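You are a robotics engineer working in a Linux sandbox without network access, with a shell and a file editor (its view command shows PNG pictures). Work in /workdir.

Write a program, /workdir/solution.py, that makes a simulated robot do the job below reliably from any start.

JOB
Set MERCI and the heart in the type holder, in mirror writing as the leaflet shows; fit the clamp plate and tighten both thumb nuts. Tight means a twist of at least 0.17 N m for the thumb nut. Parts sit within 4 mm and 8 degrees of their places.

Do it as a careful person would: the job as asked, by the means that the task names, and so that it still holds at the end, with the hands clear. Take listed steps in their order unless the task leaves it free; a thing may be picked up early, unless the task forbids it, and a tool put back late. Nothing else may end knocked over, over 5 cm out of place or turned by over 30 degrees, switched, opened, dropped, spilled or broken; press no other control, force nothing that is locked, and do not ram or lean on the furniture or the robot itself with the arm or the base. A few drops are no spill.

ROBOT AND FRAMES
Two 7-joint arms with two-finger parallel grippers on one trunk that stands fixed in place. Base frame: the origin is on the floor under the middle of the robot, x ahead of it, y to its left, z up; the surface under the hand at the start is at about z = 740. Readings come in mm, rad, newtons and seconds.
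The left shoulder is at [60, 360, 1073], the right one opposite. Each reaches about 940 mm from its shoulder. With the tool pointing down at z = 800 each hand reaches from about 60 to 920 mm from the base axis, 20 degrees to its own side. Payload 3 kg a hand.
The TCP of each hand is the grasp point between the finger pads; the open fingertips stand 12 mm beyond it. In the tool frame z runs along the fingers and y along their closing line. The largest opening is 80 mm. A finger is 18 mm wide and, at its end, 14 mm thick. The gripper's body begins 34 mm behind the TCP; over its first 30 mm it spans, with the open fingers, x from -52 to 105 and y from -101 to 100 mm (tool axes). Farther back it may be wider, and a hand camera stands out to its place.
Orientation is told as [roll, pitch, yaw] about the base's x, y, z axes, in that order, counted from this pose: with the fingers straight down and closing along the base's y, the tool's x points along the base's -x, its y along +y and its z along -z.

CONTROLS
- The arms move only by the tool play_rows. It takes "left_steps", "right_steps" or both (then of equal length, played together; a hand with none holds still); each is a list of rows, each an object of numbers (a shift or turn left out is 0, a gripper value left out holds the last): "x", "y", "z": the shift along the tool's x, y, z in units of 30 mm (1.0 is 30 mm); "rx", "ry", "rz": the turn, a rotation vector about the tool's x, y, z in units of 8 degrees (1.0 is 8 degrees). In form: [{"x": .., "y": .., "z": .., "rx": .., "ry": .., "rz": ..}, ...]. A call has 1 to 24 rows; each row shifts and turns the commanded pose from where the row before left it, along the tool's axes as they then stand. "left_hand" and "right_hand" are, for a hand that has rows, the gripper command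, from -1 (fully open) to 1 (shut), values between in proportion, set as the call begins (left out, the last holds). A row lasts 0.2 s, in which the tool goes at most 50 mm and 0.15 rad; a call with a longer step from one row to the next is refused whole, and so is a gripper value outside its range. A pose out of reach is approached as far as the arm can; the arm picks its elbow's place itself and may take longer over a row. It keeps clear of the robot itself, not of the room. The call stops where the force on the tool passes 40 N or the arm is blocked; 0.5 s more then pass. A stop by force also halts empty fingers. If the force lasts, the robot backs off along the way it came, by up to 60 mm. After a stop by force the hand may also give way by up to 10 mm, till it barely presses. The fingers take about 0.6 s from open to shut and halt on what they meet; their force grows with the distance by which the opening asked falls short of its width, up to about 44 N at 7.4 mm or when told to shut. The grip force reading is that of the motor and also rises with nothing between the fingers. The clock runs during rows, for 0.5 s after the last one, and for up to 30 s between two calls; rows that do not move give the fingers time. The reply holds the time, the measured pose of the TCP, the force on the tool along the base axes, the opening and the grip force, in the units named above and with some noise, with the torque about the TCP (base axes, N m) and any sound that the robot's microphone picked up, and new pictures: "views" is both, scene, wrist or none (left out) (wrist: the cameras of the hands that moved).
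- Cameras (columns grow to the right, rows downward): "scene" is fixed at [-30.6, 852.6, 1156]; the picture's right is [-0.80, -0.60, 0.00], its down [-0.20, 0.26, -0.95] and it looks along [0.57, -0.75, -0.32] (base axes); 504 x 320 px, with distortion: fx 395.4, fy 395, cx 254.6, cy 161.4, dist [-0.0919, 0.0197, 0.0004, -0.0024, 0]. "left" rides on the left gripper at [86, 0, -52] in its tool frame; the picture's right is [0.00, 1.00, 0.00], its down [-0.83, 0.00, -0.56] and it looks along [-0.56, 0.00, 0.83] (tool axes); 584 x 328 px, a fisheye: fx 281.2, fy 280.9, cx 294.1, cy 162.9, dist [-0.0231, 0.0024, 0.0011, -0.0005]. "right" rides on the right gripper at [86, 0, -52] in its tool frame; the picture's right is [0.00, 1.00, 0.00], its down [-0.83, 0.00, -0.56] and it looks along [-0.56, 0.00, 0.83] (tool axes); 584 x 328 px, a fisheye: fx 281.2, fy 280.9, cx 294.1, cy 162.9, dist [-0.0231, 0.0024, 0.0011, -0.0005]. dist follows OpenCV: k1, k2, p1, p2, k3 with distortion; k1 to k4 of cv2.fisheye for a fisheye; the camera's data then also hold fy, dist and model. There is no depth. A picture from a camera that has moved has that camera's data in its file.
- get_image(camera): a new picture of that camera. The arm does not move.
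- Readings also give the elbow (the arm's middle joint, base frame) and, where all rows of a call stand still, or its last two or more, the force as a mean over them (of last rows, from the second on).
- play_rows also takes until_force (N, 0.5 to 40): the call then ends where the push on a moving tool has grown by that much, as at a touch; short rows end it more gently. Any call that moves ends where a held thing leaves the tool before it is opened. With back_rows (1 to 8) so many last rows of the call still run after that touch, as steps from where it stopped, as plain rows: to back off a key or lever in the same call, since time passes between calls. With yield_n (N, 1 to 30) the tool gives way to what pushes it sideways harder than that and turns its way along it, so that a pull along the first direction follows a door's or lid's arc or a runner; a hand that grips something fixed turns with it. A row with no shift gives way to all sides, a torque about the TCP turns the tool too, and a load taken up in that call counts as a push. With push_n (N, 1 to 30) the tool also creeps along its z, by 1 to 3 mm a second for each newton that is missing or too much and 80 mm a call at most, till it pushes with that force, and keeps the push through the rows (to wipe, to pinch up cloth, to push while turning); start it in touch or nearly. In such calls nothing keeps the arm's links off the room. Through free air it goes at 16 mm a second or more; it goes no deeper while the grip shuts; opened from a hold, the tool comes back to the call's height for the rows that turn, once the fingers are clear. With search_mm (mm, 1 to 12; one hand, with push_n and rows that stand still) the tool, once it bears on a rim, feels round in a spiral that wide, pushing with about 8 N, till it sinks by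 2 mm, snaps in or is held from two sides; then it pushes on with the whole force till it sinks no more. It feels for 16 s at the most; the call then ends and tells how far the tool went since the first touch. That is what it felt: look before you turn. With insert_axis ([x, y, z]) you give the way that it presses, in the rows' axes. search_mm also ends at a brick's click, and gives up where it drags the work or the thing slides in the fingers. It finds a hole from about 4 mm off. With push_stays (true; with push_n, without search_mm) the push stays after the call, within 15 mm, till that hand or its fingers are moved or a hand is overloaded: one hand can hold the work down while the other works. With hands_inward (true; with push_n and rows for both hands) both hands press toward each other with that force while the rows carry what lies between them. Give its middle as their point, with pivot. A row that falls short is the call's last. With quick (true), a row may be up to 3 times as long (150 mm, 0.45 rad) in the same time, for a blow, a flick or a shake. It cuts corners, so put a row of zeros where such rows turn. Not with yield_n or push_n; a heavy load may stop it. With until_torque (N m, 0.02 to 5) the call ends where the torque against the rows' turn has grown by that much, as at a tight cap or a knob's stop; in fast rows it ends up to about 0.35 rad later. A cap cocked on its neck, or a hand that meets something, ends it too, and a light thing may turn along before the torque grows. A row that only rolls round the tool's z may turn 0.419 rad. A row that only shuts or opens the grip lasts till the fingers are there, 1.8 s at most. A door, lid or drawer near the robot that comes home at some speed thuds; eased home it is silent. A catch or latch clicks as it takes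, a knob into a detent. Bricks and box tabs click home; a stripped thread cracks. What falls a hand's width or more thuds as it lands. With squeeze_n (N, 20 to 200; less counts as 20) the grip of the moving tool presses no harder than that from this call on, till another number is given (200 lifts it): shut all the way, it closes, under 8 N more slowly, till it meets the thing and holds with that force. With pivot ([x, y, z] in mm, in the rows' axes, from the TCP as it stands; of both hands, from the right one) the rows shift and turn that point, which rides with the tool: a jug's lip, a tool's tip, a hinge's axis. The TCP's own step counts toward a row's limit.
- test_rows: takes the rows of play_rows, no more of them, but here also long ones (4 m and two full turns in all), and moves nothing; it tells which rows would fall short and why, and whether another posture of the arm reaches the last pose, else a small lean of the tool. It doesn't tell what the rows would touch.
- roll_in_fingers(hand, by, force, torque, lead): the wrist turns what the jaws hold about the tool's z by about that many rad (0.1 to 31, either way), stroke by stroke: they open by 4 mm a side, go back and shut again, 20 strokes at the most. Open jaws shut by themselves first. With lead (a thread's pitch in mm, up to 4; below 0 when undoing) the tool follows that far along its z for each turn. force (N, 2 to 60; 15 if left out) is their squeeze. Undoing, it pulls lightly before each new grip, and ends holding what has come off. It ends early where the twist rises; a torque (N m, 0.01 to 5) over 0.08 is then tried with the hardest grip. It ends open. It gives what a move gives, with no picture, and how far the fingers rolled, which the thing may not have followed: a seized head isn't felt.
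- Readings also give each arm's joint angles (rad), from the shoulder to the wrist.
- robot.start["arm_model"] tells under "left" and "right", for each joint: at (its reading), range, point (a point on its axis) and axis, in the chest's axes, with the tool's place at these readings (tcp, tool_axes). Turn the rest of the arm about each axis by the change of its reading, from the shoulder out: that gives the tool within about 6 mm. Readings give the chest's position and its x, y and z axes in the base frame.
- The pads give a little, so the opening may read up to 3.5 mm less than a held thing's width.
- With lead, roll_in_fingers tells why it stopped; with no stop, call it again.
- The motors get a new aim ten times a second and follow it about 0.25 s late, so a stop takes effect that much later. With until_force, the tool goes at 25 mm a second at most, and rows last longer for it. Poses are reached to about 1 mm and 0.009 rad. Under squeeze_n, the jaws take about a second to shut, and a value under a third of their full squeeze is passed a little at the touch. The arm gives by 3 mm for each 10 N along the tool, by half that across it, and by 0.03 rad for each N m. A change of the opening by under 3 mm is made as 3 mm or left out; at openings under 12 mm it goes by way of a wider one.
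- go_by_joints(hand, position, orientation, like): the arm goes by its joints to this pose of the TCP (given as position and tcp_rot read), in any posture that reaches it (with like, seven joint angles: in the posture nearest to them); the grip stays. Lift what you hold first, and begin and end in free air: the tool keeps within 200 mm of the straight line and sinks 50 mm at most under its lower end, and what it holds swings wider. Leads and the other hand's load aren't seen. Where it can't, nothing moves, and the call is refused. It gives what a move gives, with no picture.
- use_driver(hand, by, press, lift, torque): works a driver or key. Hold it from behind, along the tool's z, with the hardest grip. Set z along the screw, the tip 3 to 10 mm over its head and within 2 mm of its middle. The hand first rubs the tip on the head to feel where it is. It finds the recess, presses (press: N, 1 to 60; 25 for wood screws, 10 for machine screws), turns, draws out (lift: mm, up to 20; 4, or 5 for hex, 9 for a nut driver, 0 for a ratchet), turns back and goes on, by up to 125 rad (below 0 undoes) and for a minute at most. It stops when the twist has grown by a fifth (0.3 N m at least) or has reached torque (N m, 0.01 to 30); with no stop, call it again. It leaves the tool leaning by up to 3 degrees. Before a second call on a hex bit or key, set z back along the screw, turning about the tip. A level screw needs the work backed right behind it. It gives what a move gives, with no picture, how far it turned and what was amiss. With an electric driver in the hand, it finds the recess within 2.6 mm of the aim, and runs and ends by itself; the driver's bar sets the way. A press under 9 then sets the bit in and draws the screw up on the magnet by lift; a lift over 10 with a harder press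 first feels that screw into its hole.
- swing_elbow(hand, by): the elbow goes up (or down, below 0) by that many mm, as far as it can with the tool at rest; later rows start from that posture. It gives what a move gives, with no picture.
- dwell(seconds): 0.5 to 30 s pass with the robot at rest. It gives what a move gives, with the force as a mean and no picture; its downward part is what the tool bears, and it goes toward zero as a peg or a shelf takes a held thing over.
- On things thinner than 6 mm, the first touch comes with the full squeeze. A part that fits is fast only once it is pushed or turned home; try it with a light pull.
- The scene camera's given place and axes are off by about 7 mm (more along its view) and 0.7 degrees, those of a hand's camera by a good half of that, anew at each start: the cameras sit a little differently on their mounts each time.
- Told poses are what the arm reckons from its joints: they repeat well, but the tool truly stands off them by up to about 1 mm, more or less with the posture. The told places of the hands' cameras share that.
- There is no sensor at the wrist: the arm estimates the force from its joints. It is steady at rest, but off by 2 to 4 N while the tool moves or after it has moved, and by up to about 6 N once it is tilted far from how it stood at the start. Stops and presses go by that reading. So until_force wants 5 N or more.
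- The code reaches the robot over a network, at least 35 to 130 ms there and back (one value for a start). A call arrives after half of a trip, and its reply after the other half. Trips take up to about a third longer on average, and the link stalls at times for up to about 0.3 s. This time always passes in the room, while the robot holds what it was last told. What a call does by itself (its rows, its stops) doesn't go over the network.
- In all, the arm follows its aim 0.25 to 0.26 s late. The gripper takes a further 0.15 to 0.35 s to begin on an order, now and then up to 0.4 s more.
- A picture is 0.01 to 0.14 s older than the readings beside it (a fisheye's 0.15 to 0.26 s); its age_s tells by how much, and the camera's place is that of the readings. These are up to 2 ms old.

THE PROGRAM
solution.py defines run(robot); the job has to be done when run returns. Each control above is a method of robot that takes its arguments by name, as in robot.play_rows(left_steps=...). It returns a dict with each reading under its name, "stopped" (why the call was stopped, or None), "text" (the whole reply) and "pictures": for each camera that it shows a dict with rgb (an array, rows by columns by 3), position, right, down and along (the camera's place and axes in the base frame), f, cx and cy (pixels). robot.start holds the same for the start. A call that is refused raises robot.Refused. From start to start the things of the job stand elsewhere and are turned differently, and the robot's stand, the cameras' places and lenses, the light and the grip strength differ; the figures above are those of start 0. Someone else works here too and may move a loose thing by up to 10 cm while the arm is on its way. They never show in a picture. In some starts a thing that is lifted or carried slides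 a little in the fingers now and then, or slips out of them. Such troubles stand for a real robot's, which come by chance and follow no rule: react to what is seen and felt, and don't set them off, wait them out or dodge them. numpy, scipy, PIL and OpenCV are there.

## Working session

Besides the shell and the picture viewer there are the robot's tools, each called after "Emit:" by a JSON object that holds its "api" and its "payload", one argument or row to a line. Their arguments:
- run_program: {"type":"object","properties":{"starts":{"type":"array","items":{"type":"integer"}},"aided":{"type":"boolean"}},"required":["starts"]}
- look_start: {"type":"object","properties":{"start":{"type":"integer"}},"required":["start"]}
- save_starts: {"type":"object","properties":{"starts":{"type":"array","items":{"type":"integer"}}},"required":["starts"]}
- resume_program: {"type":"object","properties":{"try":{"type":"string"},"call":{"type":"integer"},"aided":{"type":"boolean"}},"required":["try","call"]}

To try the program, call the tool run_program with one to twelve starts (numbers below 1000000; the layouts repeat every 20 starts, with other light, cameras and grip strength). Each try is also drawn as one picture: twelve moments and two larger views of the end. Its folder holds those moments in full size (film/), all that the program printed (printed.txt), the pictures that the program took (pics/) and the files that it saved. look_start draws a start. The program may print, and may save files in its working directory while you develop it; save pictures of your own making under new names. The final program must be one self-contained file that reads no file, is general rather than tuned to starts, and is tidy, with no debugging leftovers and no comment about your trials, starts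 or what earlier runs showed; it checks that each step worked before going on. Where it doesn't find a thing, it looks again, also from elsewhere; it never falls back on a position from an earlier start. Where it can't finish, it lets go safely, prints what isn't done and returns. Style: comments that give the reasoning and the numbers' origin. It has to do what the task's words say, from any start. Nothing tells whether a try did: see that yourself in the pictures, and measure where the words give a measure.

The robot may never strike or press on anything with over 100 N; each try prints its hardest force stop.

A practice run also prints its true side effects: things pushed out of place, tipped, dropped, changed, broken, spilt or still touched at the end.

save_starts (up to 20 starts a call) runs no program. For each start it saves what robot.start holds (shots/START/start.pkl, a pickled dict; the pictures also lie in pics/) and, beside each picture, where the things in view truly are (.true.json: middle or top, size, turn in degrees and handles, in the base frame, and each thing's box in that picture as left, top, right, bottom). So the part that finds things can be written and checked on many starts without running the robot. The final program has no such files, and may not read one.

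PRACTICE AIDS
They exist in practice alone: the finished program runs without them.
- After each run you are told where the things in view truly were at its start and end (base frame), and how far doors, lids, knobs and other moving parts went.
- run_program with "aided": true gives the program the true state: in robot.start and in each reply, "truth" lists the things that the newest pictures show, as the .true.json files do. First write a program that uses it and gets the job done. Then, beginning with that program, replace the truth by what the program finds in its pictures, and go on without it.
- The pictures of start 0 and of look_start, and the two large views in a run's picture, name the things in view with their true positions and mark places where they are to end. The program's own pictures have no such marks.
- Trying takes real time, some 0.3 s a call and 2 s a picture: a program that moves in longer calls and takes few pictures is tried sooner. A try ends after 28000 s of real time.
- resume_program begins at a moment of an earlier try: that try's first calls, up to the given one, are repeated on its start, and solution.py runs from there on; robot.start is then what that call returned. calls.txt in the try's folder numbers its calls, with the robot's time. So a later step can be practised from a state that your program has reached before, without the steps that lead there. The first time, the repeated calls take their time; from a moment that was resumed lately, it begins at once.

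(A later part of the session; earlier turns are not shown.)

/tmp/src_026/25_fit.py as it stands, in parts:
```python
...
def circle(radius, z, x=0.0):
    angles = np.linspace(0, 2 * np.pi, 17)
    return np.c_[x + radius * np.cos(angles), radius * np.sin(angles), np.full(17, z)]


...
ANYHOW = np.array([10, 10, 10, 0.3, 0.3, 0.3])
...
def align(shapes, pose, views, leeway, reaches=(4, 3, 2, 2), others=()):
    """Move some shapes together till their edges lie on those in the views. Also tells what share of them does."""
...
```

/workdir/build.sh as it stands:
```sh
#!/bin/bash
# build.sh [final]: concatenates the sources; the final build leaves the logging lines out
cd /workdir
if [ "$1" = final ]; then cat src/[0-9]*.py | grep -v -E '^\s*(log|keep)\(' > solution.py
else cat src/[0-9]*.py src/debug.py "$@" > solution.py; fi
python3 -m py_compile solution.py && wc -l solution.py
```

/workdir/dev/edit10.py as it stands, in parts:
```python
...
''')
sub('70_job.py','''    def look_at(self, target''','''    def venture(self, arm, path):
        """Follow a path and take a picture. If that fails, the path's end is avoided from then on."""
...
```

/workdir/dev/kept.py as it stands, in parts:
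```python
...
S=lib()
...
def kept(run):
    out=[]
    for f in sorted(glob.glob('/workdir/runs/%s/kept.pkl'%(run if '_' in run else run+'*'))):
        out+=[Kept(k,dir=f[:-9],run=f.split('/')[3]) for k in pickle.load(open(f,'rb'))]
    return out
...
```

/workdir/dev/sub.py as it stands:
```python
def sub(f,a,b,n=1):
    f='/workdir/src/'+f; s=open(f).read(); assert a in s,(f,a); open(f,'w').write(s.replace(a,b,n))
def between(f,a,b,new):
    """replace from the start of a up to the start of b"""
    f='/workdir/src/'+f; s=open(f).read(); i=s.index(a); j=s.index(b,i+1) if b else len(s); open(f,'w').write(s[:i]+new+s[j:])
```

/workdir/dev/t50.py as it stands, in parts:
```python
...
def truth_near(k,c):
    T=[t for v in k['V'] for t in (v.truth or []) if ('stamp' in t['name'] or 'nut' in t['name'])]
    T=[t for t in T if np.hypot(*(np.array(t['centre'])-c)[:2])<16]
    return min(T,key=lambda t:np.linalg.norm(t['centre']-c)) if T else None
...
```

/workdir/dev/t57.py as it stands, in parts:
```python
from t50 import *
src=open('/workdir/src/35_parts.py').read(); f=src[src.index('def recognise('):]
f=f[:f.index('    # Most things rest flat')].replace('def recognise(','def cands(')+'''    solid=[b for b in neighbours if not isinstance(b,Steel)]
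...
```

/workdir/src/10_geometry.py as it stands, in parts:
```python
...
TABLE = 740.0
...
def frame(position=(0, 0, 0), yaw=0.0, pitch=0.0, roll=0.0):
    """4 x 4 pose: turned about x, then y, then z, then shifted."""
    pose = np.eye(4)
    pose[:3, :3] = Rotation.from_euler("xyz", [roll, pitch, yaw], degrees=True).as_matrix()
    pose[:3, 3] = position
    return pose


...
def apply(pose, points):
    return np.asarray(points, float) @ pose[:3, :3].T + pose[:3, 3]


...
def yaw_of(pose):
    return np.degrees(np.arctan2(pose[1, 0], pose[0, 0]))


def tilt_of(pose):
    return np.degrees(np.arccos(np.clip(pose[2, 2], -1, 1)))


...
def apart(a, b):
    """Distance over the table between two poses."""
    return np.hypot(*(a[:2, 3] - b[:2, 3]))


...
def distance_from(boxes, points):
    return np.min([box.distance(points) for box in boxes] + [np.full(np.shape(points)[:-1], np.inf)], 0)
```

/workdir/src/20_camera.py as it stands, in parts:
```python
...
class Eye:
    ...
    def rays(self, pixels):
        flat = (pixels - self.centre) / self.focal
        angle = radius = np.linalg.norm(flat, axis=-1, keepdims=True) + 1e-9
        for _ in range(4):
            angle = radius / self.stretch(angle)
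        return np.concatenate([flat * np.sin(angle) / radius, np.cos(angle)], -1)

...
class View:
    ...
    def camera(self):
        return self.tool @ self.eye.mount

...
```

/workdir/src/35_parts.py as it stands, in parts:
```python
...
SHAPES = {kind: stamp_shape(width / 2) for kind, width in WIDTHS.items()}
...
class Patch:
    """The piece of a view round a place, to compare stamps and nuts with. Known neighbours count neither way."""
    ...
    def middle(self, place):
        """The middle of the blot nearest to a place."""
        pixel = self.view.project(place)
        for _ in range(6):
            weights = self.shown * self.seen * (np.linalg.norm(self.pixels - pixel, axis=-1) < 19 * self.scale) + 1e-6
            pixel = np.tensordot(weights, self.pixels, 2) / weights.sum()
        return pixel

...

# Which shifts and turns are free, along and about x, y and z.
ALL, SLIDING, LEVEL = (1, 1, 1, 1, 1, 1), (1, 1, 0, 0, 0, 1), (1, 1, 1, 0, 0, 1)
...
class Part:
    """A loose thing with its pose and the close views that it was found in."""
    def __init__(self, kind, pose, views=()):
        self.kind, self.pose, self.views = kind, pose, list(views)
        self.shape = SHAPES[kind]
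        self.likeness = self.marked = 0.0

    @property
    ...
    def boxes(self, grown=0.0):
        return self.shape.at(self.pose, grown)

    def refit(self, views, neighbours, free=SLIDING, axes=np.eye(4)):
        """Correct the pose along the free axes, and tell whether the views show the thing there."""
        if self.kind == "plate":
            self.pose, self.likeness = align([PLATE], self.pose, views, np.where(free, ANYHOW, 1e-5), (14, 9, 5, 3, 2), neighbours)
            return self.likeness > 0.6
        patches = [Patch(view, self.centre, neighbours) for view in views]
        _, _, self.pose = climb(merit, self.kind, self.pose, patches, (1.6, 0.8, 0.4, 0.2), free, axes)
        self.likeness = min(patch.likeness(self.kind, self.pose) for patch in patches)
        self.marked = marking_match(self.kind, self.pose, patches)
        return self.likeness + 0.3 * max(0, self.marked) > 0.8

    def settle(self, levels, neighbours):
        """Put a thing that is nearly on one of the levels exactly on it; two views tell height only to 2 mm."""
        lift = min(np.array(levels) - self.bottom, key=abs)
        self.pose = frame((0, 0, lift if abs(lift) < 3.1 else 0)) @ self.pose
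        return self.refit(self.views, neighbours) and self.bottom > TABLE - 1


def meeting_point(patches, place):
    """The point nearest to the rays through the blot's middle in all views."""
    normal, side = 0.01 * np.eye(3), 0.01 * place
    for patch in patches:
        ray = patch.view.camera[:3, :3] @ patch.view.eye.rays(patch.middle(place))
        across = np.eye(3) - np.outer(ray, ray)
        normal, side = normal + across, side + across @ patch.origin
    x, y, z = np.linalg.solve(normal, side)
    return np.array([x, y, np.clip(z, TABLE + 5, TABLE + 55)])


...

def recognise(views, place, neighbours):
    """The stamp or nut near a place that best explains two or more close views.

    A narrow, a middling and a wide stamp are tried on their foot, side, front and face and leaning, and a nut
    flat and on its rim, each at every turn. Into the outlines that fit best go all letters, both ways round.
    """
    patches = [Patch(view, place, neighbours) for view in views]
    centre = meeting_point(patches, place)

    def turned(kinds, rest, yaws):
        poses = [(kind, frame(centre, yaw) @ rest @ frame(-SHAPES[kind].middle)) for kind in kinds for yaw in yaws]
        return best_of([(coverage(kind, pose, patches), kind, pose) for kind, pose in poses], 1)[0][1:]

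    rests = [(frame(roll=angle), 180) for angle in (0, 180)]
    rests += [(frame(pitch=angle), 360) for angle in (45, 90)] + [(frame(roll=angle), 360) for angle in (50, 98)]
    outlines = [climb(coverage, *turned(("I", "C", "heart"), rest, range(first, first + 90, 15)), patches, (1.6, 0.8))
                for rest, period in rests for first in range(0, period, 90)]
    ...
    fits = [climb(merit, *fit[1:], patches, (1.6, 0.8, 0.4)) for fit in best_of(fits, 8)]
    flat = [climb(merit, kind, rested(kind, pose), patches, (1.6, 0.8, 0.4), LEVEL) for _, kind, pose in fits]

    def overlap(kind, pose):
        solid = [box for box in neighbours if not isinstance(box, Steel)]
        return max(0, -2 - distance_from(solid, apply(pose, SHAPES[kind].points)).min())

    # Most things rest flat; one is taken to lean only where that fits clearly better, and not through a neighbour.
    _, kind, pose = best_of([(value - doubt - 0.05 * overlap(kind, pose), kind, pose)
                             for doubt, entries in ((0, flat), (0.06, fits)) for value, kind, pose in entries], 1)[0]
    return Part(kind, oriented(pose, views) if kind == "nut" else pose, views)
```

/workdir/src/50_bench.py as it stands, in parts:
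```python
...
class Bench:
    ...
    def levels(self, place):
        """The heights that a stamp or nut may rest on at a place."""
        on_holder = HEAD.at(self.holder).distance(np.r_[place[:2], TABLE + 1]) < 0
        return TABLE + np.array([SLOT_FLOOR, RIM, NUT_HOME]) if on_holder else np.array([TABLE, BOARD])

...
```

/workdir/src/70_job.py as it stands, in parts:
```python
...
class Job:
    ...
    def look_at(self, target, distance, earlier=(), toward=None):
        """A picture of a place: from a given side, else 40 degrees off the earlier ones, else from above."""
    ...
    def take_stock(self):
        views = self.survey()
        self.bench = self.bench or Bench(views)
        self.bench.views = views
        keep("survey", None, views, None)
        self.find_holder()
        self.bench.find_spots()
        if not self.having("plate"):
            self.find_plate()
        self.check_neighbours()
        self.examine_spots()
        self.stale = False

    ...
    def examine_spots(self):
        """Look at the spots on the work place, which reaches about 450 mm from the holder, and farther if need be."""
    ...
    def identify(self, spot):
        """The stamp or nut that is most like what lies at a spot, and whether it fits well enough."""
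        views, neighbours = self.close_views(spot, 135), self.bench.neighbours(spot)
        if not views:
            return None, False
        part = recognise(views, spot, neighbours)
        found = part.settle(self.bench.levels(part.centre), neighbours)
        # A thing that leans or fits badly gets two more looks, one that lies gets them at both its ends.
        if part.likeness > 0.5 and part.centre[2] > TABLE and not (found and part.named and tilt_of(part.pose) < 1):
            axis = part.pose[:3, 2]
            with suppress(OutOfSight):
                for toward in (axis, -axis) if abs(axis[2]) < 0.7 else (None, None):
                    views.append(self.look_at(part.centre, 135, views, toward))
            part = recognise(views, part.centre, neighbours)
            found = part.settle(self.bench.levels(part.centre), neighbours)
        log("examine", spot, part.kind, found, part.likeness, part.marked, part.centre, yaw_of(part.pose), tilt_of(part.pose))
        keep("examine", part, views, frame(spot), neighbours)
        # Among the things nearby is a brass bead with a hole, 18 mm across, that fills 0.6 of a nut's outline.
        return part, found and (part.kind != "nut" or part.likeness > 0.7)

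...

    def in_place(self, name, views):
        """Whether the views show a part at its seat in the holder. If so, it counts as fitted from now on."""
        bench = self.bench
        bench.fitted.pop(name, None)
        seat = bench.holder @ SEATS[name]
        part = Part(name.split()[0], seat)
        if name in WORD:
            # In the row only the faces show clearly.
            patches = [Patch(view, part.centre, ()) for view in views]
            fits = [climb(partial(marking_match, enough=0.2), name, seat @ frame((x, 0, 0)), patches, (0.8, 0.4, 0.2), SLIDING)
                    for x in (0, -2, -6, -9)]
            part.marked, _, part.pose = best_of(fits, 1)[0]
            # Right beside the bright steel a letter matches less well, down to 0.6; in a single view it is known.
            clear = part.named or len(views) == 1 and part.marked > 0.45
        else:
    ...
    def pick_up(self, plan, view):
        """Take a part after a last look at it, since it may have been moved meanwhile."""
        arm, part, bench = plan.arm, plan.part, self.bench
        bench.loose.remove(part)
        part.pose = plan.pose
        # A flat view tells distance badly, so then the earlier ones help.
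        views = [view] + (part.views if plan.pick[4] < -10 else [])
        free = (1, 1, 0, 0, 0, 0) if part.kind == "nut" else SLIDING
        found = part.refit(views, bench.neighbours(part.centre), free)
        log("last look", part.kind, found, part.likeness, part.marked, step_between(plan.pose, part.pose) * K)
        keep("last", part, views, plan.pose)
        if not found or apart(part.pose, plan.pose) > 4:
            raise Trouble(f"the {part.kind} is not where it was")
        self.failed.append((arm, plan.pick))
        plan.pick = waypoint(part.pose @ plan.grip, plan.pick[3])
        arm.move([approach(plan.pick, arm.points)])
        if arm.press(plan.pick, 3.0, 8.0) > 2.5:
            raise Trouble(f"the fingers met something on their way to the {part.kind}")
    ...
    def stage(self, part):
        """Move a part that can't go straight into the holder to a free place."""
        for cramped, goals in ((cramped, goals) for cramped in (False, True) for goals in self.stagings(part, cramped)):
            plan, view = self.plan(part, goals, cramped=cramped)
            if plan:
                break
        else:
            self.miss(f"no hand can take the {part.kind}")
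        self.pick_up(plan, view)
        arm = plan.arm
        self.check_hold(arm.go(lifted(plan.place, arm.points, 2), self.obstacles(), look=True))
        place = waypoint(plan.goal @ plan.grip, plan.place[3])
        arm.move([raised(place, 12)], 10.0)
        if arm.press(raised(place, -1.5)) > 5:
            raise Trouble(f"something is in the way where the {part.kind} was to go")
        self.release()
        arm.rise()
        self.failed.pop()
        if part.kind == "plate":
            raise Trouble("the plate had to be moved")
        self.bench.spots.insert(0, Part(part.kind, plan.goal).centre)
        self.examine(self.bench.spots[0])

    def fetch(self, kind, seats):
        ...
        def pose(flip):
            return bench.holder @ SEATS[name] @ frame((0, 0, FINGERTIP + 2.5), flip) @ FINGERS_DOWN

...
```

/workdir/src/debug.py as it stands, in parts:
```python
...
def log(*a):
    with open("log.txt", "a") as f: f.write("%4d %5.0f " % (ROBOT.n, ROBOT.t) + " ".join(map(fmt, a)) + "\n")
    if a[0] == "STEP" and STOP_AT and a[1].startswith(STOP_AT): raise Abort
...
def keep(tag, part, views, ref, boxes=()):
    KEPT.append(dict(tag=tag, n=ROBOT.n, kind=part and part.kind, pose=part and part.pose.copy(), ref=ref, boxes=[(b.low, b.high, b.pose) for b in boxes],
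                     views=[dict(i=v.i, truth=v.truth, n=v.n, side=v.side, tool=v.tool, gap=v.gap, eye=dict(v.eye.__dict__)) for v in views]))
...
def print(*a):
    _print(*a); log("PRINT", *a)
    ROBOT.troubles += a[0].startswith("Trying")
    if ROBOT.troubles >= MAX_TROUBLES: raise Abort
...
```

View /workdir/pics/m1.png

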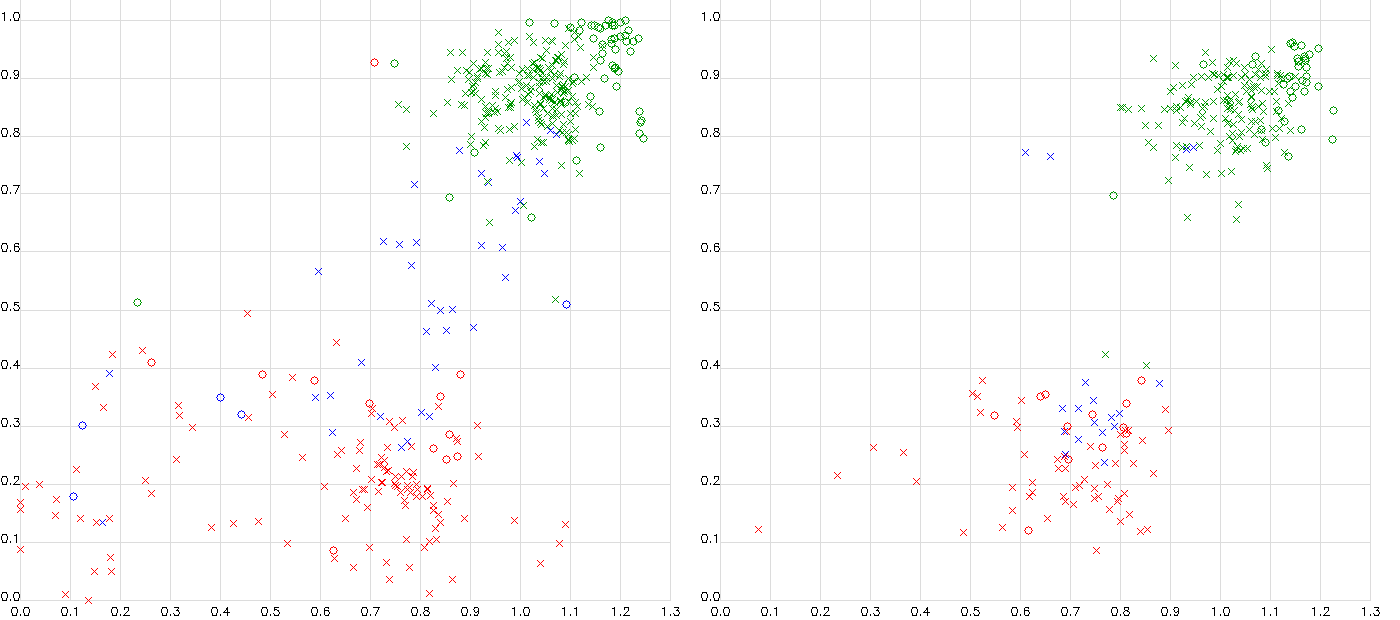

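```bash
cd /workdir/dev; cat sub.py; cat t52.py; cat > edit11.py <<'E'
from sub import *
P='35_parts.py'
sub(P,'''# Which shifts and turns are free, along''','''def edge_share(kind, pose, views, neighbours):
    """The share of a thing's edges that show in the views; each view is allowed a millimetre of error."""
    solid = [box for box in neighbours if not isinstance(box, Steel)]
    return np.mean([align([SHAPES[kind]], pose, [view], ANYHOW / 12, (3, 2), solid)[1] for view in views])


# Which shifts and turns are free, along''')
sub(P,'''        self.likeness = self.marked = 0.0
''','''        self.likeness = self.marked = self.edges = 0.0
''')
sub(P,'''        return self.likeness + 0.3 * max(0, self.marked) > 0.8
''','''        self.edges = edge_share(self.kind, self.pose, views, neighbours)
        # Flowers and beads can fill the outline as well, but show under 0.45 of the edges; parts show 0.65 or more.
        return self.edges > 0.5 and self.likeness + 0.3 * max(0, self.marked) > 0.7
''')
sub(P,'''def meeting_point(patches, place):
    """The point nearest to the rays through the blot's middle in all views."""
    normal, side = 0.01 * np.eye(3), 0.01 * place
    for patch in patches:
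        ray = patch.view.camera[:3, :3] @ patch.view.eye.rays(patch.middle(place))
        across = np.eye(3) - np.outer(ray, ray)
        normal, side = normal + across, side + across @ patch.origin
''','''def meeting_point(views, place, neighbours):
    """The point nearest to the rays through the middle of the blot at a place."""
    normal, side = 0.01 * np.eye(3), 0.01 * place
    for view in views:
        ray = view.camera[:3, :3] @ view.eye.rays(Patch(view, place, neighbours).middle(place))
        across = np.eye(3) - np.outer(ray, ray)
        normal, side = normal + across, side + across @ view.origin
''')
sub(P,'''def recognise(views, place, neighbours):
    """The stamp or nut near a place that''','''def recognise(views, centre, neighbours):
    """The stamp or nut with about a given centre that''')
sub(P,'''    patches = [Patch(view, place, neighbours) for view in views]
    centre = meeting_point(patches, place)
''','''    patches = [Patch(view, centre, neighbours) for view in views]
''')
sub(P,'''    def overlap(kind, pose):
        solid = [box for box in neighbours if not isinstance(box, Steel)]
        return max(0, -2 - distance_from(solid, apply(pose, SHAPES[kind].points)).min())
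''','''    def credit(kind, pose):
        solid = [box for box in neighbours if not isinstance(box, Steel)]
        overlap = max(0, -2 - distance_from(solid, apply(pose, SHAPES[kind].points)).min())
        return 0.5 * edge_share(kind, pose, views, neighbours) - 0.05 * overlap
''')
sub(P,'''(value - doubt - 0.05 * overlap(kind, pose), kind, pose)''','''(value - doubt + credit(kind, pose), kind, pose)''')
sub(P,'''(0.06, fits)''','''(0.08, fits)''')
E
python edit11.py; cd ..; ./build.sh; cd dev; cat > t60.py <<'E'
from t50 import *
for a in sys.argv[1:]:
    run,n=a.split(':'); r,s=run.split('_')
    for k in kept(f'{r}_start{s}' if 0 else r):
        if k['run']!=f'{r}_start{s}' or k['n']!=int(n) or k['tag']!='examine': continue
        V=k['V']; nb=boxes(k); spot=k['ref'][:3,3]
        print(a,[(t['name'][7:9],t['centre'],t['tilt']) for t in V[0].truth if 'stamp' in t['name'] and np.hypot(*(np.array(t['centre'])-spot)[:2])<45])
        for VV in (V[:2],V):
          c=S.meeting_point(VV,spot,nb)
          for off in [np.zeros(3),*S.circle(12,0)[1::4]]:
            t0=time.time(); p=S.recognise(VV,c+off,nb); f=p.settle([740,746],nb)
            print('  ',len(VV),np.round(c+off),p.kind,f,np.round(p.centre),round(S.tilt_of(p.pose)),'e%.2f l%.2f m%.2f t%.1f'%(p.edges,p.likeness,p.marked,time.time()-t0))
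E
python t60.py 027_32:217 027_32:233
```

```text
def sub(f,a,b,n=1):
    f='/workdir/src/'+f; s=open(f).read(); assert a in s,(f,a); open(f,'w').write(s.replace(a,b,n))
def between(f,a,b,new):
    """replace from the start of a up to the start of b"""
    f='/workdir/src/'+f; s=open(f).read(); i=s.index(a); j=s.index(b,i+1) if b else len(s); open(f,'w').write(s[:i]+new+s[j:])
from t50 import *
T=[]
for a in sys.argv[1:]:
    run,n=a.split(':'); b,s=run.split('_')
    for k in kept('%s_start%s'%(b,s)):
        if k['tag']=='holder': holder=k['ref']
        if k['tag']=='examine' and k['n']==int(n):
            V=k['V']; p,f,dt=case(k,V,holder); c=k['ref'][:3,3]
            print(a,p.kind,f,'%.2f %.2f'%(p.likeness,p.marked),S.tilt_of(p.pose),p.bottom)
            A=[label(draw_part(S,v,[p],2,(c,40*2)),a) for v in V]
            for v,im in zip(V,A):
                q=S.Patch(v,c,boxes(k)); m=np.uint8(np.clip(128+127*q.gain,0,255)); m=cv2.resize(m,(100,100)); im[-100:,:100]=m[...,None]
            T+=A+[np.zeros_like(A[0])]*(4-len(A))
sheet(T,4)
2180 solution.py
027_32:217 [('e ', [381.0, 336.0, 760.0], 0), ('a ', [374.0, 311.0, 760.0], 0)]
   2 [375. 313. 746.] heart False [378. 318. 751.] 90 e0.29 l0.59 m0.00 t1.3
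   2 [386. 318. 746.] heart False [374. 311. 750.] 0 e0.53 l0.72 m0.27 t1.4
   2 [370. 324. 746.] heart False [378. 318. 751.] 90 e0.29 l0.59 m0.00 t1.3
   2 [364. 309. 746.] A True [374. 311. 760.] 0 e0.94 l0.72 m0.82 t1.6
   2 [379. 302. 746.] L False [376. 311. 751.] 26 e0.47 l0.68 m0.70 t1.3
   4 [377. 314. 752.] heart False [376. 317. 757.] 98 e0.32 l0.59 m0.32 t2.4
   4 [388. 318. 752.] heart False [377. 320. 757.] 90 e0.28 l0.57 m0.61 t2.6
   4 [372. 325. 752.] heart False [377. 320. 757.] 90 e0.24 l0.57 m0.62 t2.4
   4 [365. 309. 752.] heart False [377. 319. 757.] 90 e0.22 l0.51 m0.00 t2.4
   4 [381. 303. 752.] heart False [378. 319. 757.] 90 e0.21 l0.51 m0.00 t2.4
027_32:233 [('e ', [381.0, 336.0, 760.0], 0), ('a ', [374.0, 311.0, 760.0], 0)]
   2 [379. 327. 754.] heart False [377. 324. 754.] 78 e0.29 l0.61 m0.54 t1.2
   2 [390. 332. 754.] heart False [377. 318. 757.] 90 e0.44 l0.68 m0.47 t1.4
   2 [374. 338. 754.] heart False [377. 317. 757.] 98 e0.37 l0.65 m0.25 t1.5
   2 [368. 323. 754.] heart False [376. 322. 757.] 90 e0.27 l0.61 m-0.00 t1.5
   2 [383. 316. 754.] heart False [377. 318. 757.] 90 e0.36 l0.67 m0.47 t1.2
   4 [378. 326. 753.] heart False [377. 321. 757.] 90 e0.31 l0.61 m0.48 t2.7
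   4 [389. 330. 753.] A True [375. 311. 760.] 0 e0.77 l0.72 m0.66 t2.8
   4 [373. 337. 753.] heart False [377. 320. 757.] 90 e0.32 l0.61 m0.48 t2.7
   4 [367. 321. 753.] A True [375. 311. 760.] 0 e0.77 l0.73 m0.65 t2.9
   4 [383. 315. 753.] A True [375. 311. 760.] 0 e0.75 l0.72 m0.67 t2.8
```

```bash
cd /workdir/dev; cat > edit12.py <<'E'
from sub import *
J='70_job.py'
between(J,'''        part = recognise(views, spot, neighbours)
''','''    def in_place(''','''
        def best_near(place, offset=0):
            part = recognise(views, meeting_point(views, place, neighbours) + offset, neighbours)
            return part, part.settle(self.bench.levels(part.centre), neighbours)

        part, found = best_near(spot)
        plain = found and part.named and tilt_of(part.pose) < 1
        # A thing that leans or fits badly gets two more looks, one that lies gets them at both its ends.
        if not plain and part.likeness > 0.5 and part.centre[2] > TABLE and (part.edges > 0.35 or self.misses):
            axis = part.pose[:3, 2]
            with suppress(OutOfSight):
                for toward in (axis, -axis) if abs(axis[2]) < 0.7 else (None, None):
                    views.append(self.look_at(part.centre, 135, views, toward))
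            part, found = best_near(part.centre)
            # Two things that lie close together make one blot, whose middle is that of neither.
            for offset in circle(12, 0)[1::3] if self.misses else ():
                if not found:
                    part, found = best_near(spot, offset)
        log("examine", spot, part.kind, found, part.likeness, part.marked, part.edges, part.centre, yaw_of(part.pose), tilt_of(part.pose))
        keep("examine", part, views, frame(spot), neighbours)
        return part, found

    def examine(self, spot):
        bench = self.bench
        part, found = self.identify(spot)
        if found:
            bench.loose.append(part)
            bench.spots = [other for other in bench.spots if distance_from(part.boxes(), other) > 6]
        else:
            bench.spots = [other for other in bench.spots if other is not spot]
            if part is None or part.likeness > 0.3:
                bench.clutter.append(spot)

''')
sub(J,'''        self.examine(self.bench.spots[0])
''','''        self.examine_spots()
''')
sub(J,'''        part = Part(name.split()[0], seat)
''','''        part = Part(name.split()[0], seat, views)
''')
sub(J,'''log("last look", part.kind, found, part.likeness, part.marked,''','''log("last look", part.kind, found, part.likeness, part.marked, part.edges,''')
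E
python edit12.py; cd ..; ./build.sh; cd dev; cat mock.py | head -60; cat > t61.py <<'E'
from t50 import *
rows=[]
for run in ('025','026','027'):
    for k in kept(run):
        if k['tag']!='last' or k['kind']=='plate': continue
        p=S.Part(k['kind'],k['ref'].copy())
        t=truth_near(k,p.centre)
        others=[]
        for q in k['V'][0].truth or []:
            if q is not t and 'stamp' in q['name'] and q['tilt']==0 and np.linalg.norm(q['centre']-p.centre)<90:
                kind='heart' if 'heart' in q['name'] else q['name'].split()[1].upper()
                others+=S.Part(kind,S.frame((*q['centre'][:2],q['foot_top_z'][0]),q['yaw'])).boxes(0.8)
        f=p.refit(k['V'],others,(1,1,0,0,0,0) if p.kind=='nut' else S.SLIDING)
        d=np.linalg.norm(t['centre']-p.centre) if t else 99
        rows.append((p.edges,p.likeness,p.marked,d))
        if p.edges<0.62 or p.likeness+0.3*max(0,p.marked)<0.8 or d>4: print(k['run'],k['n'],len(k['V']),p.kind,f,round(S.tilt_of(p.pose)),'e%.2f l%.2f m%.2f d%.1f moved %.1f'%(*rows[-1],S.apart(p.pose,k['ref'])))
print(len(rows),np.percentile([r[0] for r in rows],[2,10,50]))
E
python t61.py
```

```text
2188 solution.py
from kept import *
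import time
np.set_printoptions(suppress=True,precision=1,linewidth=200)
class FakeRobot:
    def __init__(s,n): s.start=pickle.load(open('/workdir/shots/%d/start.pkl'%n,'rb'))
def job_of(run,which=0):
    K=kept(run); J=S.Job(FakeRobot(int(run.split('start')[1])%20))
    V=[k for k in K if k['tag']=='survey'][which]['V']; J.bench=S.Bench(V); J.bench.holder=[k for k in K if k['tag']=='holder'][0]['ref']
    for a in J.arms: a.aim=a.mirrored(S.PARKED)
    return J,K
def lying(kind,rest,place,yaw):
    pose=S.rested(kind,S.frame((0,0,750),yaw)@rest); p=S.Part(kind,pose); p.pose=S.frame((place[0]-p.centre[0],place[1]-p.centre[1],740-p.bottom))@pose; return p
def state(run,n):
    """Job and Bench as they were at call n (roughly)"""
    K=[k for k in kept(run) if k['n']<=n]; J=S.Job(FakeRobot(int(run.split('start')[1])%20))
    J.bench=B=S.Bench([k for k in K if k['tag']=='survey'][0]['V']); B.views=[k for k in K if k['tag']=='survey'][-1]['V']
    B.holder=[k for k in K if k['tag']=='holder'][-1]['ref']
    for a in J.arms: a.aim=a.mirrored(S.PARKED)
    return J,B,K
def part_of(k):
    p=S.Part(k['kind'],k['pose'],k['V']); p.marked=0.9; return p
025_start10 94 1 M False 0 e0.00 l0.00 m0.09 d99.0 moved 22.9
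025_start10 324 1 I False 23 e0.67 l0.49 m0.65 d5.9 moved 1.2
026_start23 254 1 E True 91 e0.97 l0.90 m0.00 d4.9 moved 2.2
026_start25 743 3 nut True 0 e0.77 l0.90 m0.89 d99.0 moved 0.4
026_start28 146 1 C False 0 e0.00 l0.00 m0.13 d99.0 moved 23.4
026_start31 170 1 E True 10 e0.54 l0.78 m0.88 d4.0 moved 1.0
026_start31 375 5 R False 98 e0.55 l0.46 m0.22 d1.9 moved 1.3
026_start31 424 5 E False 75 e0.33 l0.48 m0.34 d3.5 moved 0.0
026_start31 473 1 R False 98 e0.43 l0.77 m0.00 d1.3 moved 0.8
027_start22 394 1 nut True 0 e0.82 l0.92 m0.90 d99.0 moved 1.2
027_start22 409 1 nut True 180 e1.00 l0.57 m0.54 d0.5 moved 0.3
027_start26 717 1 nut True 180 e1.00 l0.59 m0.43 d1.7 moved 1.1
027_start30 491 1 nut True 0 e0.79 l0.90 m0.93 d99.0 moved 0.4
027_start30 507 1 nut False 180 e1.00 l0.54 m0.48 d2.0 moved 1.0
027_start30 533 1 nut False 90 e0.45 l0.81 m0.00 d0.7 moved 1.3
027_start32 542 1 heart False 90 e0.23 l0.78 m0.00 d7.0 moved 4.7
027_start32 1031 1 L False 90 e0.24 l0.77 m0.00 d99.0 moved 5.4
027_start33 803 1 nut False 56 e0.36 l0.56 m0.00 d8.5 moved 9.0
310 [0.4 0.8 0.9]
```

```bash
cd /workdir/dev; cat > edit13.py <<'E'
from sub import *
P='35_parts.py'
between(P,'''        # Flowers and beads can fill''','''

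def meeting_point(''','''        return self.edges + self.likeness + 0.3 * max(0, self.marked) > 1.15

    def settle(self, levels, neighbours):
        """Put a thing that is nearly on one of the levels exactly on it; two views tell height only to 2 mm.

        Tells whether it is a part at all: these show 0.65 or more of their edges, flowers and beads under 0.45.
        """
        lift = min(np.array(levels) - self.bottom, key=abs)
        self.pose = frame((0, 0, lift if abs(lift) < 3.1 else 0)) @ self.pose
        return self.refit(self.views, neighbours) and self.edges > 0.5 and self.bottom > TABLE - 1
''')
E
python edit13.py; cd ..; sed -i 's/^FAKE = .*/FAKE = (0,)/' src/debug.py; ./build.sh; cat src/40_arm.py
```

```text
2190 solution.py

# ----------------------------------------------------------------------------- the arms

# The hand in tool axes, from its description and from its outline in the other hand's camera.
FINGERTIP = 12.0
HAND_BODY = [
    Box((-24, 24), (-102, 102), (-155, -34)),
    Box((-52, -30), (-16, 16), (-80, -44)),                                     # housing opposite the camera
    Box((-13, 13), (-14, 14), (-13, 13), frame((92, 0, -64), pitch=-34)),       # camera
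    Box((26, 80), (-6, 6), (-98, -66)),                                         # its stalk
]
HAND_POINTS = np.vstack([box.surface(12) for box in HAND_BODY])
# The left hand's waiting place, which the right one mirrors: well above the leaflets, which are 265 mm high.
PARKED = (340, 670, 1120, 20, 0, 0)


def finger_boxes(gap):
    """Both fingers at an opening: 14.5 mm thick at the tip, spreading to 27 mm at the root."""
    boxes = []
    for half_width, inner, outer, z in ((9, 0, 14.5, (-8, FINGERTIP)), (10, 8, 20, (-16, -8)), (11, 8, 27, (-34, -16))):
        for side in (-1, 1):
            boxes.append(Box((-half_width, half_width), sorted(side * (gap / 2 + np.array([inner, outer]))), z))
    return boxes


def hand_points(gap, load=()):
    """Points on the hand, its fingers and the boxes (in tool axes) that it carries."""
    return np.vstack([HAND_POINTS] + [box.surface(4.5) for box in finger_boxes(gap)]
                     + [box.surface(8) for box in load])


def between(a, b, shift, turn):
    """Waypoints from just after a up to b, at most shift mm and turn degrees apart."""
    count = max(1, int(np.ceil(max(np.linalg.norm(b[:3] - a[:3]) / shift, np.linalg.norm(b[3:] - a[3:]) / turn))))
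    return [a + (b - a) * i / count for i in range(1, count + 1)]


def along_path(start, path, shift, turn):
    ways = []
    for a, b in zip([start] + list(path), path):
        ways += between(a, b, shift, turn)
    return ways


def rows_through(start, ways):
    """play_rows steps (units of 30 mm and 8 degrees, in tool axes) that lead through waypoints."""
    rows, last = [], tool_frame(start)
    for way in ways:
        pose = tool_frame(way)
        step = inverse(last) @ pose
        turn = Rotation.from_matrix(step[:3, :3]).as_rotvec(degrees=True)
        rows.append(dict(zip(("x", "y", "z", "rx", "ry", "rz"), np.r_[step[:3, 3] / 30, turn / 8].tolist())))
        last = pose
    return rows


def raised(way, by):
    return way + [0, 0, by, 0, 0, 0]


def turned(way, by):
    return way + [0, 0, 0, by, 0, 0]


def lifted(way, points, extra=0.0):
    """A waypoint raised till the hand's points pass over all but the leaflets: a stamp in the holder is 41 mm high."""
    return raised(way, max(0, TABLE + 48 + extra - apply(tool_frame(way), points)[:, 2].min()))


class Arm:
    """One arm: its readings, its motions and its camera."""

    # Link lengths from arm_model: shoulder to elbow, elbow to wrist, wrist to the hand's axis, and on to the TCP.
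    UPPER, FOREARM, CRANK, HAND = 326.6, 392.8, 88.0, 207.0
    FOREARM_BEND = np.arctan2(82.5, 384)
    MAX_ROWS = 24

    def __init__(self, robot, side):
        self.robot, self.side, self.reply = robot, side, robot.start
        self.sign = 1 if side == "left" else -1
        model = robot.start["arm_model"][side]
        self.shoulder = np.array(robot.start["chest position"]) + model["point"][0]
        self.twist_range = np.degrees(model["range"][6])
        self.aim = waypoint(self.pose)
        self.opening = 80.0
        self.load = []
        self.eye = Eye(self.pose, robot.start["pictures"][side])
        self.calibrated = False
        self.parked_joints = None

    def reading(self, name):
        return np.array(self.reply[f"{self.side}_{name}"])

    @property
    def pose(self):
        roll, pitch, yaw = np.degrees(self.reading("tcp_rot"))
        return tool_frame(np.r_[self.reading("position"), yaw, pitch, roll])

    @property
    def where(self):
        return waypoint(self.pose, self.aim[3])

    @property
    def gap(self):
        return float(self.reading("finger_gap"))

    @property
    def points(self):
        return hand_points(self.gap, self.load)

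    def mirrored(self, way):
        """This arm's counterpart of a waypoint of the left arm."""
        return np.array(way, float) * (1, self.sign, 1, self.sign, 1, self.sign)

    # -- what the arm can reach

    def posture(self, way):
        """Elbow, wrist, wrist bend and last joint's angle with the elbow up, which the arm prefers."""
        pose = tool_frame(way)
        axis = pose[:3, 2]
        head = pose[:3, 3] - self.HAND * axis
        back = (self.shoulder - head) * [1, 1, 0]
        for _ in range(4):
            back = unit(back - (back @ axis) * axis)
            wrist = head + self.CRANK * back
            span = np.linalg.norm(wrist - self.shoulder)
            out = (wrist - self.shoulder) / span
            over = unit(UP - out[2] * out)
            angle = np.arccos(np.clip((span ** 2 + self.FOREARM ** 2 - self.UPPER ** 2)
                                      / (2 * span * self.FOREARM), -1, 1))
            forearm = np.cos(angle + self.FOREARM_BEND) * out - np.sin(angle + self.FOREARM_BEND) * over
            # The small second term keeps the wrist's hinge defined where hand and forearm line up.
            hinge = np.cross(forearm, axis)
            plane = np.cross(over, out)
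            hinge = unit(hinge * np.sign(hinge @ plane) + 0.1 * plane)
            back = np.cross(hinge, axis)
        elbow = wrist - self.FOREARM * (np.cos(angle) * out - np.sin(angle) * over)
        bend = np.degrees(np.arctan2(-forearm @ back, forearm @ axis))
        twist = -np.degrees(np.arctan2(np.cross(back, pose[:3, 0]) @ axis, back @ pose[:3, 0]))
        rough = way[3] - self.bearing(way)
        return elbow, wrist, bend, self.sign * (rough + wrap(twist - rough))

    def bearing(self, way):
        return np.degrees(np.arctan2(way[1] - self.shoulder[1], way[0] - self.shoulder[0]))

    def strain(self, way):
        """0 for an easy pose, over 1 where the elbow would have to swing far out, infinite out of reach."""
        _, wrist, bend, twist = self.posture(way)
        span = np.linalg.norm(wrist - self.shoulder)
        spare = min(twist - self.twist_range[0], self.twist_range[1] - twist)
        # The elbow is straight at a span of 719 mm and folded to its stop at 213 mm.
        if not 140 < span < 705 or spare < -15 or bend < -30:
            return np.inf
        # Far across the body the shoulder joints come to their stops.
        return max(0, (span - 660) / 60) + max(0, (290 - span) / 70) + max(0, (20 - spare) / 20) \
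            + max(0, (15 - bend) / 20) + max(0, (-55 - self.sign * self.bearing(way)) / 12)

    def ways_for(self, pose):
        """The waypoints, a whole turn apart, that give a tool pose; the easiest first."""
        way = waypoint(pose)
        ways = [turned(way, by) for by in (-360, 0, 360)]
        ways = [(self.strain(w), i, w) for i, w in enumerate(ways) if abs(w[3] - self.bearing(w)) < 260]
        return [w for strain, _, w in sorted(ways) if strain < np.inf]

    def clearance(self, ways, obstacles, points, give_up=0.0):
        """Least distance of the hand's points, the wrist and the forearm from the obstacles."""
        least = np.inf
        for way in ways:
            pose = tool_frame(way)
            elbow, wrist, _, _ = self.posture(way)
            hand = apply(pose, points)
            # The links are about 50 mm in radius; 10 mm more allow for another place of the elbow.
            links = np.vstack([apply(pose, [(0, 0, -z) for z in (160, 207, 245)]), np.linspace(wrist, elbow, 6)])
            for box in obstacles:
                least = min(least, box.distance(links).min() - 60)
                if box.distance(way[:3]) < 200:
                    least = min(least, box.distance(hand).min())
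            if least < give_up:
                break
        return least

    def reaches(self, path):
        """Ask the robot whether it can follow a path from here, clear of itself."""
        rows = rows_through(self.aim, along_path(self.aim, path, 400, 60))
        if len(rows) > self.MAX_ROWS:
            return False
        try:
            return "fall short" not in self.robot.test_rows(**{f"{self.side}_steps": rows})["text"]
        except self.robot.Refused:
            return False

    def route(self, start, goal, obstacles, points):
        """Free paths to a goal, the shortest first: up, across and down, by way of one more point if need be."""
        if self.clearance([goal], obstacles, points) < 0:
            return
        options = []
        for extra in (0, 70, 160, 290):
            a, b = lifted(start, points, extra), lifted(goal, points, extra)
            options.append([a, b])
            for dx, dy in itertools.product((0, -70, 70, -150, 150), (0, -120, 120)):
                via = (a + b) / 2 + [dx, dy, 0, 0, 0, 0]
                options.append([a, via, b])
                options.append([a, np.r_[via[:3], a[3:]], np.r_[via[:3], b[3:]], b])

        def length(path):
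            ways = np.array([start] + path + [goal])
            return np.linalg.norm(np.diff(ways[:, :3], axis=0), axis=1).sum() + 30 * len(path)

        allowed = max(1.0, self.strain(start), self.strain(goal)) + 0.8
        # The start itself may be a little too near to something that has been seen since.
        least = min(0, self.clearance([start], obstacles, points))
        for path in sorted(options, key=length):
            ways = along_path(path[0], path[1:], 30, 12)
            if max(map(self.strain, ways)) <= allowed and self.clearance(ways, obstacles, points, least) >= least:
                yield [w for w, before in zip(path, [start] + path) if np.abs(w - before).max() > 0.01] + [goal]

    def path_to(self, goal, obstacles, then=()):
        """A free path from here that the robot agrees to follow, along with some further waypoints."""
        paths = self.route(self.aim, goal, obstacles, self.points)
        return next((path for path in itertools.islice(paths, 6) if self.reaches(path + list(then))), None)

    # -- motions

    def call(self, control, **arguments):
        try:
            self.reply = getattr(self.robot, control)(**arguments)
        except self.robot.Refused as refusal:
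            raise Trouble(f"the robot refused a call ({refusal})")
        return self.reply["stopped"]

    def play(self, rows, **options):
        return self.call("play_rows", **{f"{self.side}_steps": rows}, **options)

    def spread(self, opening, **options):
        """Move the fingers and wait for them."""
        if opening != self.opening:
            self.opening = opening
            self.play([{}], **{f"{self.side}_hand": 1 - opening / 40}, **options)

    def move(self, path, shift=40.0, look=False):
        """Follow waypoints through free air; with look, end at rest and return the camera's view."""
        ways = along_path(self.aim, path, shift, min(8.0, shift / 2))
        # A picture is up to 0.26 s old and the arm 0.25 s late: one more row lets both catch up.
        ways += ways[-1:] * look
        for first in range(0, len(ways), self.MAX_ROWS):
            part = ways[first:first + self.MAX_ROWS]
            views = "wrist" if look and first + self.MAX_ROWS >= len(ways) else "none"
            # After fast rows the arm may still lag by some mm; then it gets one more.
            for part in (part, part[-1:]):
                stopped = self.play(rows_through(self.aim, part), views=views)
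                self.aim = part[-1]
                miss = self.where - self.aim
                if stopped or np.linalg.norm(miss[:3]) < 3:
                    break
            if stopped or np.linalg.norm(miss[:3]) > 6 or np.abs(miss[3:]).max() > 3:
                log("miss", stopped, miss, self.aim, self.reading("joint angles") * 57.3)
                self.aim = self.where
                if stopped:
                    raise Trouble(f"the {self.side} arm was {stopped}")
                raise Stalled(f"the {self.side} arm did not get where it was sent")
        # The robot does not tell its commanded pose. Poses scatter evenly about it, so a running
        # mean of the misses keeps the two from drifting apart after stops.
        self.aim = self.aim + 0.25 * miss
        return View(self.eye, self.pose, self.gap, self.reply["pictures"][self.side]) if look else None

    def follow(self, path, look=False):
        view = self.move(path, 25.0 if self.load else 45.0, look)
        # An elbow that had to swing out stays there, in the way of the room and the other arm, unless it is brought back.
        if self.strain(self.aim) < 0.3 and self.reading("elbow")[2] < self.posture(self.aim)[0][2] - 40:
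            log("swing", self.side, self.aim, self.reading("elbow"), self.posture(self.aim)[0])
            self.call("swing_elbow", hand=self.side, by=300)
        return view

    def go(self, goal, obstacles, look=False):
        path = self.path_to(goal, obstacles)
        if path is None:
            self.park(obstacles)
            path = self.path_to(goal, obstacles)
        if path is None:
            raise Trouble(f"the {self.side} arm has no free way")
        return self.follow(path, look)

    def park(self, obstacles):
        """Go to the side and into the usual posture, since the joints can wind toward their stops."""
        goal = self.mirrored(PARKED)
        # Where it can't get there, it rises as far as it can, and is then free to go by its joints.
        for path in (self.path_to(goal, obstacles), None):
            with suppress(Stalled):
                self.follow(path or [np.r_[self.aim[:2], goal[2], self.aim[3:]]])
                break
        if self.parked_joints is None:
            self.parked_joints = self.reading("joint angles")
        if np.abs(self.aim - goal).max() > 5 or np.abs(self.reading("joint angles") - self.parked_joints).max() > 0.5:
            log("unwind", self.side, self.aim, self.reading("joint angles") * 10)
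            self.call("go_by_joints", hand=self.side, position=goal[:3].tolist(),
                      orientation=np.radians(goal[:2:-1]).tolist(), like=self.parked_joints.tolist())
            self.aim = waypoint(self.pose)

    def press(self, goal, shift=2.0, force=6.0):
        """Creep toward a goal till something resists, and tell how far short of it the tool is.

        The force estimate wanders by up to 4 N; short rows keep the overshoot of a stop to a few N.
        """
        ways = between(self.aim, goal, shift, 3.0)
        for first in range(0, len(ways), self.MAX_ROWS):
            part = ways[first:first + self.MAX_ROWS]
            if self.play(rows_through(self.aim, part), until_force=force):
                self.aim = self.where
                break
            self.aim = part[-1]
        return float(np.linalg.norm(self.where[:3] - goal[:3]))

    def rise(self, extra=0.0, look=False):
        """Go straight up, clear of the things on the table."""
        return self.move([lifted(self.aim, self.points, extra)], 15.0, look)

    def viewpoint(self, target, distance, yaw, pitch):
        """The tool pose at which the camera looks straight at a target from a distance."""
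        pose = tool_frame([0, 0, 0, yaw, pitch, 0])
        pose[:3, 3] = target - apply(pose @ self.eye.mount, (0, 0, distance))
        return pose
```

```bash
cd /workdir; cat src/60_grips.py
```

```text
# ----------------------------------------------------------------------------- grips

# The fingers open this much wider than a thing, since its place is known to about 1 mm; less where it is cramped.
PLAY, LEAST_PLAY = 9.0, 5.0


@cache
def sides(kind):
    """The pairs of faces to hold a thing by: (a frame between them, their half sizes along its x and z, their distance).

    The first two are the front and the back, for either way round of the hand.
    """
    if kind not in WIDTHS:
        height, width = (NUT_HEIGHT, 2 * NUT_RADIUS) if kind == "nut" else (PLATE_THICKNESS, 40.0)
        return [(frame((0, 0, height / 2), yaw), 4, height / 2, width) for yaw in (0, 180)]
    half = WIDTHS[kind] / 2
    return [(frame((0, 0, (FOOT + FACE) / 2), yaw), half, (FACE - FOOT) / 2, 18.0) for yaw in (0, 180)] \
        + [(frame((0, 0, FACE / 2), yaw), 9, FACE / 2, 2 * half) for yaw in (90, 270)] \
        + [(frame((0, 0, LETTER_TOP / 2), roll=roll), half, 7, LETTER_TOP) for roll in (90, -90)]


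@cache
def grip_places(kind, side, pitch, flush):
    """Where on a thing the TCP may be for one of its sides and a pitch of the tool, and each place's cost.

    By its front and back a stamp is held clear of its foot. With flush, the fingers also stay behind its
    +x side, so that it can go right up to the stamp before it.
    """
    middle, half_x, half_z, _ = sides(kind)[side]
    keep_off = []
    if kind in WIDTHS and side < 2:
        keep_off = [(x, 0, FOOT + 2) for x in np.linspace(-half_x, half_x, 15)]
        keep_off += flush * [(half_x - 1.5, 0, z) for z in np.arange(FOOT, LETTER_TOP + 1)]
    keep_off = apply(inverse(middle), np.reshape(keep_off, (-1, 3)))
    places = np.array([(x, 0, z) for x in np.arange(-20, 20.1, 0.5) for z in np.arange(-22, 22.1, 0.5)])
    axes = (frame(pitch=pitch) @ FINGERS_DOWN)[:3, :3]

    def under_finger(points, length):
        x, _, z = np.moveaxis((points @ axes)[None] - (places @ axes)[:, None], -1, 0)
        return (np.abs(x) < 9) & (z < FINGERTIP) & (z > FINGERTIP - length)

    ticks = np.linspace(-0.9, 0.9, 10)
    area = under_finger(np.array([(half_x * u, 0, half_z * v) for u in ticks for v in ticks]), 18).mean(1) * 4 * half_x * half_z
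    # 150 mm2 of pad hold any of the things safely; then the middle is best, and high is better than low.
    cost = 3 * ramp(area, 150, 0) + 0.03 * np.abs(places[:, 0]) - 0.002 * places[:, 2]
    good = (area > 22) & ~under_finger(keep_off, 46).any(1)
    places, cost = places[good], cost[good]
    if kind == "plate" and not flush:
        # The pads can bear its weight far off its middle, too.
        shifts = np.repeat(np.arange(-60, 61, 30), len(cost))
        places, cost = np.tile(places, (5, 1)) + np.outer(shifts, (1, 0, 0)), np.tile(cost, 5) + np.abs(shifts) / 50
    order = np.argsort(cost)
    return apply(middle, places[order]), cost[order]


def scattered(places, usable, count, spacing):
    """The indices of the first few usable places that lie some way apart."""
    chosen = []
    while usable.any() and len(chosen) < count:
        chosen.append(np.argmax(usable))
        usable = usable & (np.linalg.norm(places - places[chosen[-1]], axis=1) > spacing)
    return chosen


def grips(part, goal, fine, cramped):
    """Ways to hold a part as it lies and as it is to end: (cost, the part's pose, the tool's pose in its frame, width).

    Fine grips are those for the holder: fingers in front of and behind the row, and nearly upright.
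    For a cramped part more places on it are tried.
    """
    kind = part.kind
    count = 1 if kind == "nut" else 2 if fine else len(sides(kind))
    pitches = (0, -10, 10, -20, 20) if fine or kind == "plate" else range(-180, 180, 4)
    # A nut is the same at every turn, the plate and the I are after half a turn.
    spins = [frame(yaw=yaw) for yaw in range(0, 360, {"nut": 15, "plate": 180, "I": 180}.get(kind, 360))]
    goal_level = Part(kind, goal).bottom
    # The fingertips go down to what the part rests on, or else stay above a board or the holder's rim beside it.
    levels = [part.bottom] + [level for level in (BOARD, TABLE + RIM + 1) if level > part.bottom + 1]
    for spin, side, pitch in itertools.product(spins, range(count), pitches):
        middle, _, _, width = sides(kind)[side]
        pose, turn = part.pose @ spin, frame(-middle[:3, 3]) @ middle @ frame(pitch=pitch) @ FINGERS_DOWN
        here, there = (pose @ turn)[2, :3], (goal @ turn)[2, :3]
        # Leaning by over 53 degrees the wrist would touch the table, and far sooner about x, where the hand is wide.
        if max(here[2], there[2]) > -0.6 or abs(here[1]) > 0.55 or abs(there[1]) > 0.2:
            continue
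        places, costs = grip_places(kind, side, pitch, fine)
        fingers = np.vstack([box.corners() for box in finger_boxes(width + PLAY)])

        def room(at, up, level):
            lowest = min((fingers @ up).min() - 1, (HAND_POINTS @ up).min() - 5)
            return apply(at, places)[:, 2] + lowest >= level - 0.01

        ending = room(goal, there, goal_level)
        tries, spacing = 6 if cramped else 1, 25 if kind == "plate" else 4
        for index in {i for level in levels for i in scattered(places, ending & room(pose, here, level), tries, spacing)}:
            lean = np.degrees(np.arccos(-np.array([here[2], there[2]]).clip(-1, 1)))
            yield costs[index] + lean @ (0.02, 0.06 if fine else 0.02), pose, frame(places[index]) @ turn, width


class Plan:
    """How an arm takes a part (in a pose alike to its own) and where it puts it."""

    def __init__(self, arm, part, pose, grip, width, opening, pick, goal, place):
        self.arm, self.part, self.pose, self.grip, self.width, self.opening = arm, part, pose, grip, width, opening
        self.pick, self.goal, self.place = pick, goal, place


def approach(way, points):
    """Where the open hand starts down to a waypoint, along its pads' plane."""
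    closing = tool_frame(way)[:3, 1]
    along = UP - closing[2] * closing
    return way + np.r_[along / along[2] * max(30, lifted(way, points, 1)[2] - way[2]), 0, 0, 0]


def best_plan(bench, part, goals, efforts, fine=False, cramped=False):
    """The cheapest way to move a part to one of some goals, which differ by shift and yaw only, or None.

    efforts gives, for each arm, a function that tells what it costs to start at a waypoint. Round a cramped
    part the fingers may brush its neighbours, which give way at a few N.
    """
    if not goals:
        return None
    things = bench.obstacles(part, 0.0)[1:]
    play, margin = (LEAST_PLAY, -1.0) if cramped else (PLAY, 1.5)

    def risk(arm, way, points, views, least):
        top = approach(way, points)
        gap = arm.clearance([way, (way + top) / 2, top], things, points, least)
        if gap < least or arm.strain(top) > 2 or arm.clearance([way], bench.fixtures[:1], HAND_POINTS) < 2 \
                or arm.clearance([top], bench.obstacles(part), points) < 0:
            return np.inf
        # The things on the other work places are lower than 33 mm.
        low = apply(tool_frame(way), points)
        low = low[(low[:, 2] < TABLE + 33) & (HEAD.at(bench.holder).distance(low) > 30)]
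        return 0.4 * max(0, 4 - gap) + 2 * max(0, 0.4 - gap) + 0.1 * doubtful(views, low)

    picks = [(cost + effort(way), arm, pose, grip, width, way) for cost, pose, grip, width in grips(part, goals[0], fine, cramped)
             for arm, effort in efforts.items() for way in arm.ways_for(pose @ grip)]
    best, least, ends = None, 30.0, {}
    for cost, arm, pose, grip, width, pick in sorted(picks, key=lambda entry: entry[0]):
        if cost >= least:
            break
        points = hand_points(width + play)
        cost += risk(arm, pick, points, part.views, margin)
        if cost >= least:
            continue
        key = arm, grip.tobytes()
        if key not in ends:
            ends[key] = [(2 * arm.strain(way) + 0.005 * rank, goal, way)
                         for rank, goal in enumerate(goals) for way in arm.ways_for(goal @ grip)]
        for more, goal, place in sorted(((c + abs(way[3] - pick[3]) / 400, goal, way) for c, goal, way in ends[key]),
                                        key=lambda entry: entry[0]):
            if cost + more < least:
                total = cost + more + risk(arm, place, points, bench.views, 0.4)
                if total < least:
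                    best, least = Plan(arm, part, pose, grip, width, width + play, pick, goal, place), total
    return best
```

```bash
cd /workdir; sed -i 's/^FAKE = .*/FAKE = (0, 0)/' src/debug.py; ./build.sh; python -m pyflakes solution.py 2>/dev/null | head
```

```text
2190 solution.py
```

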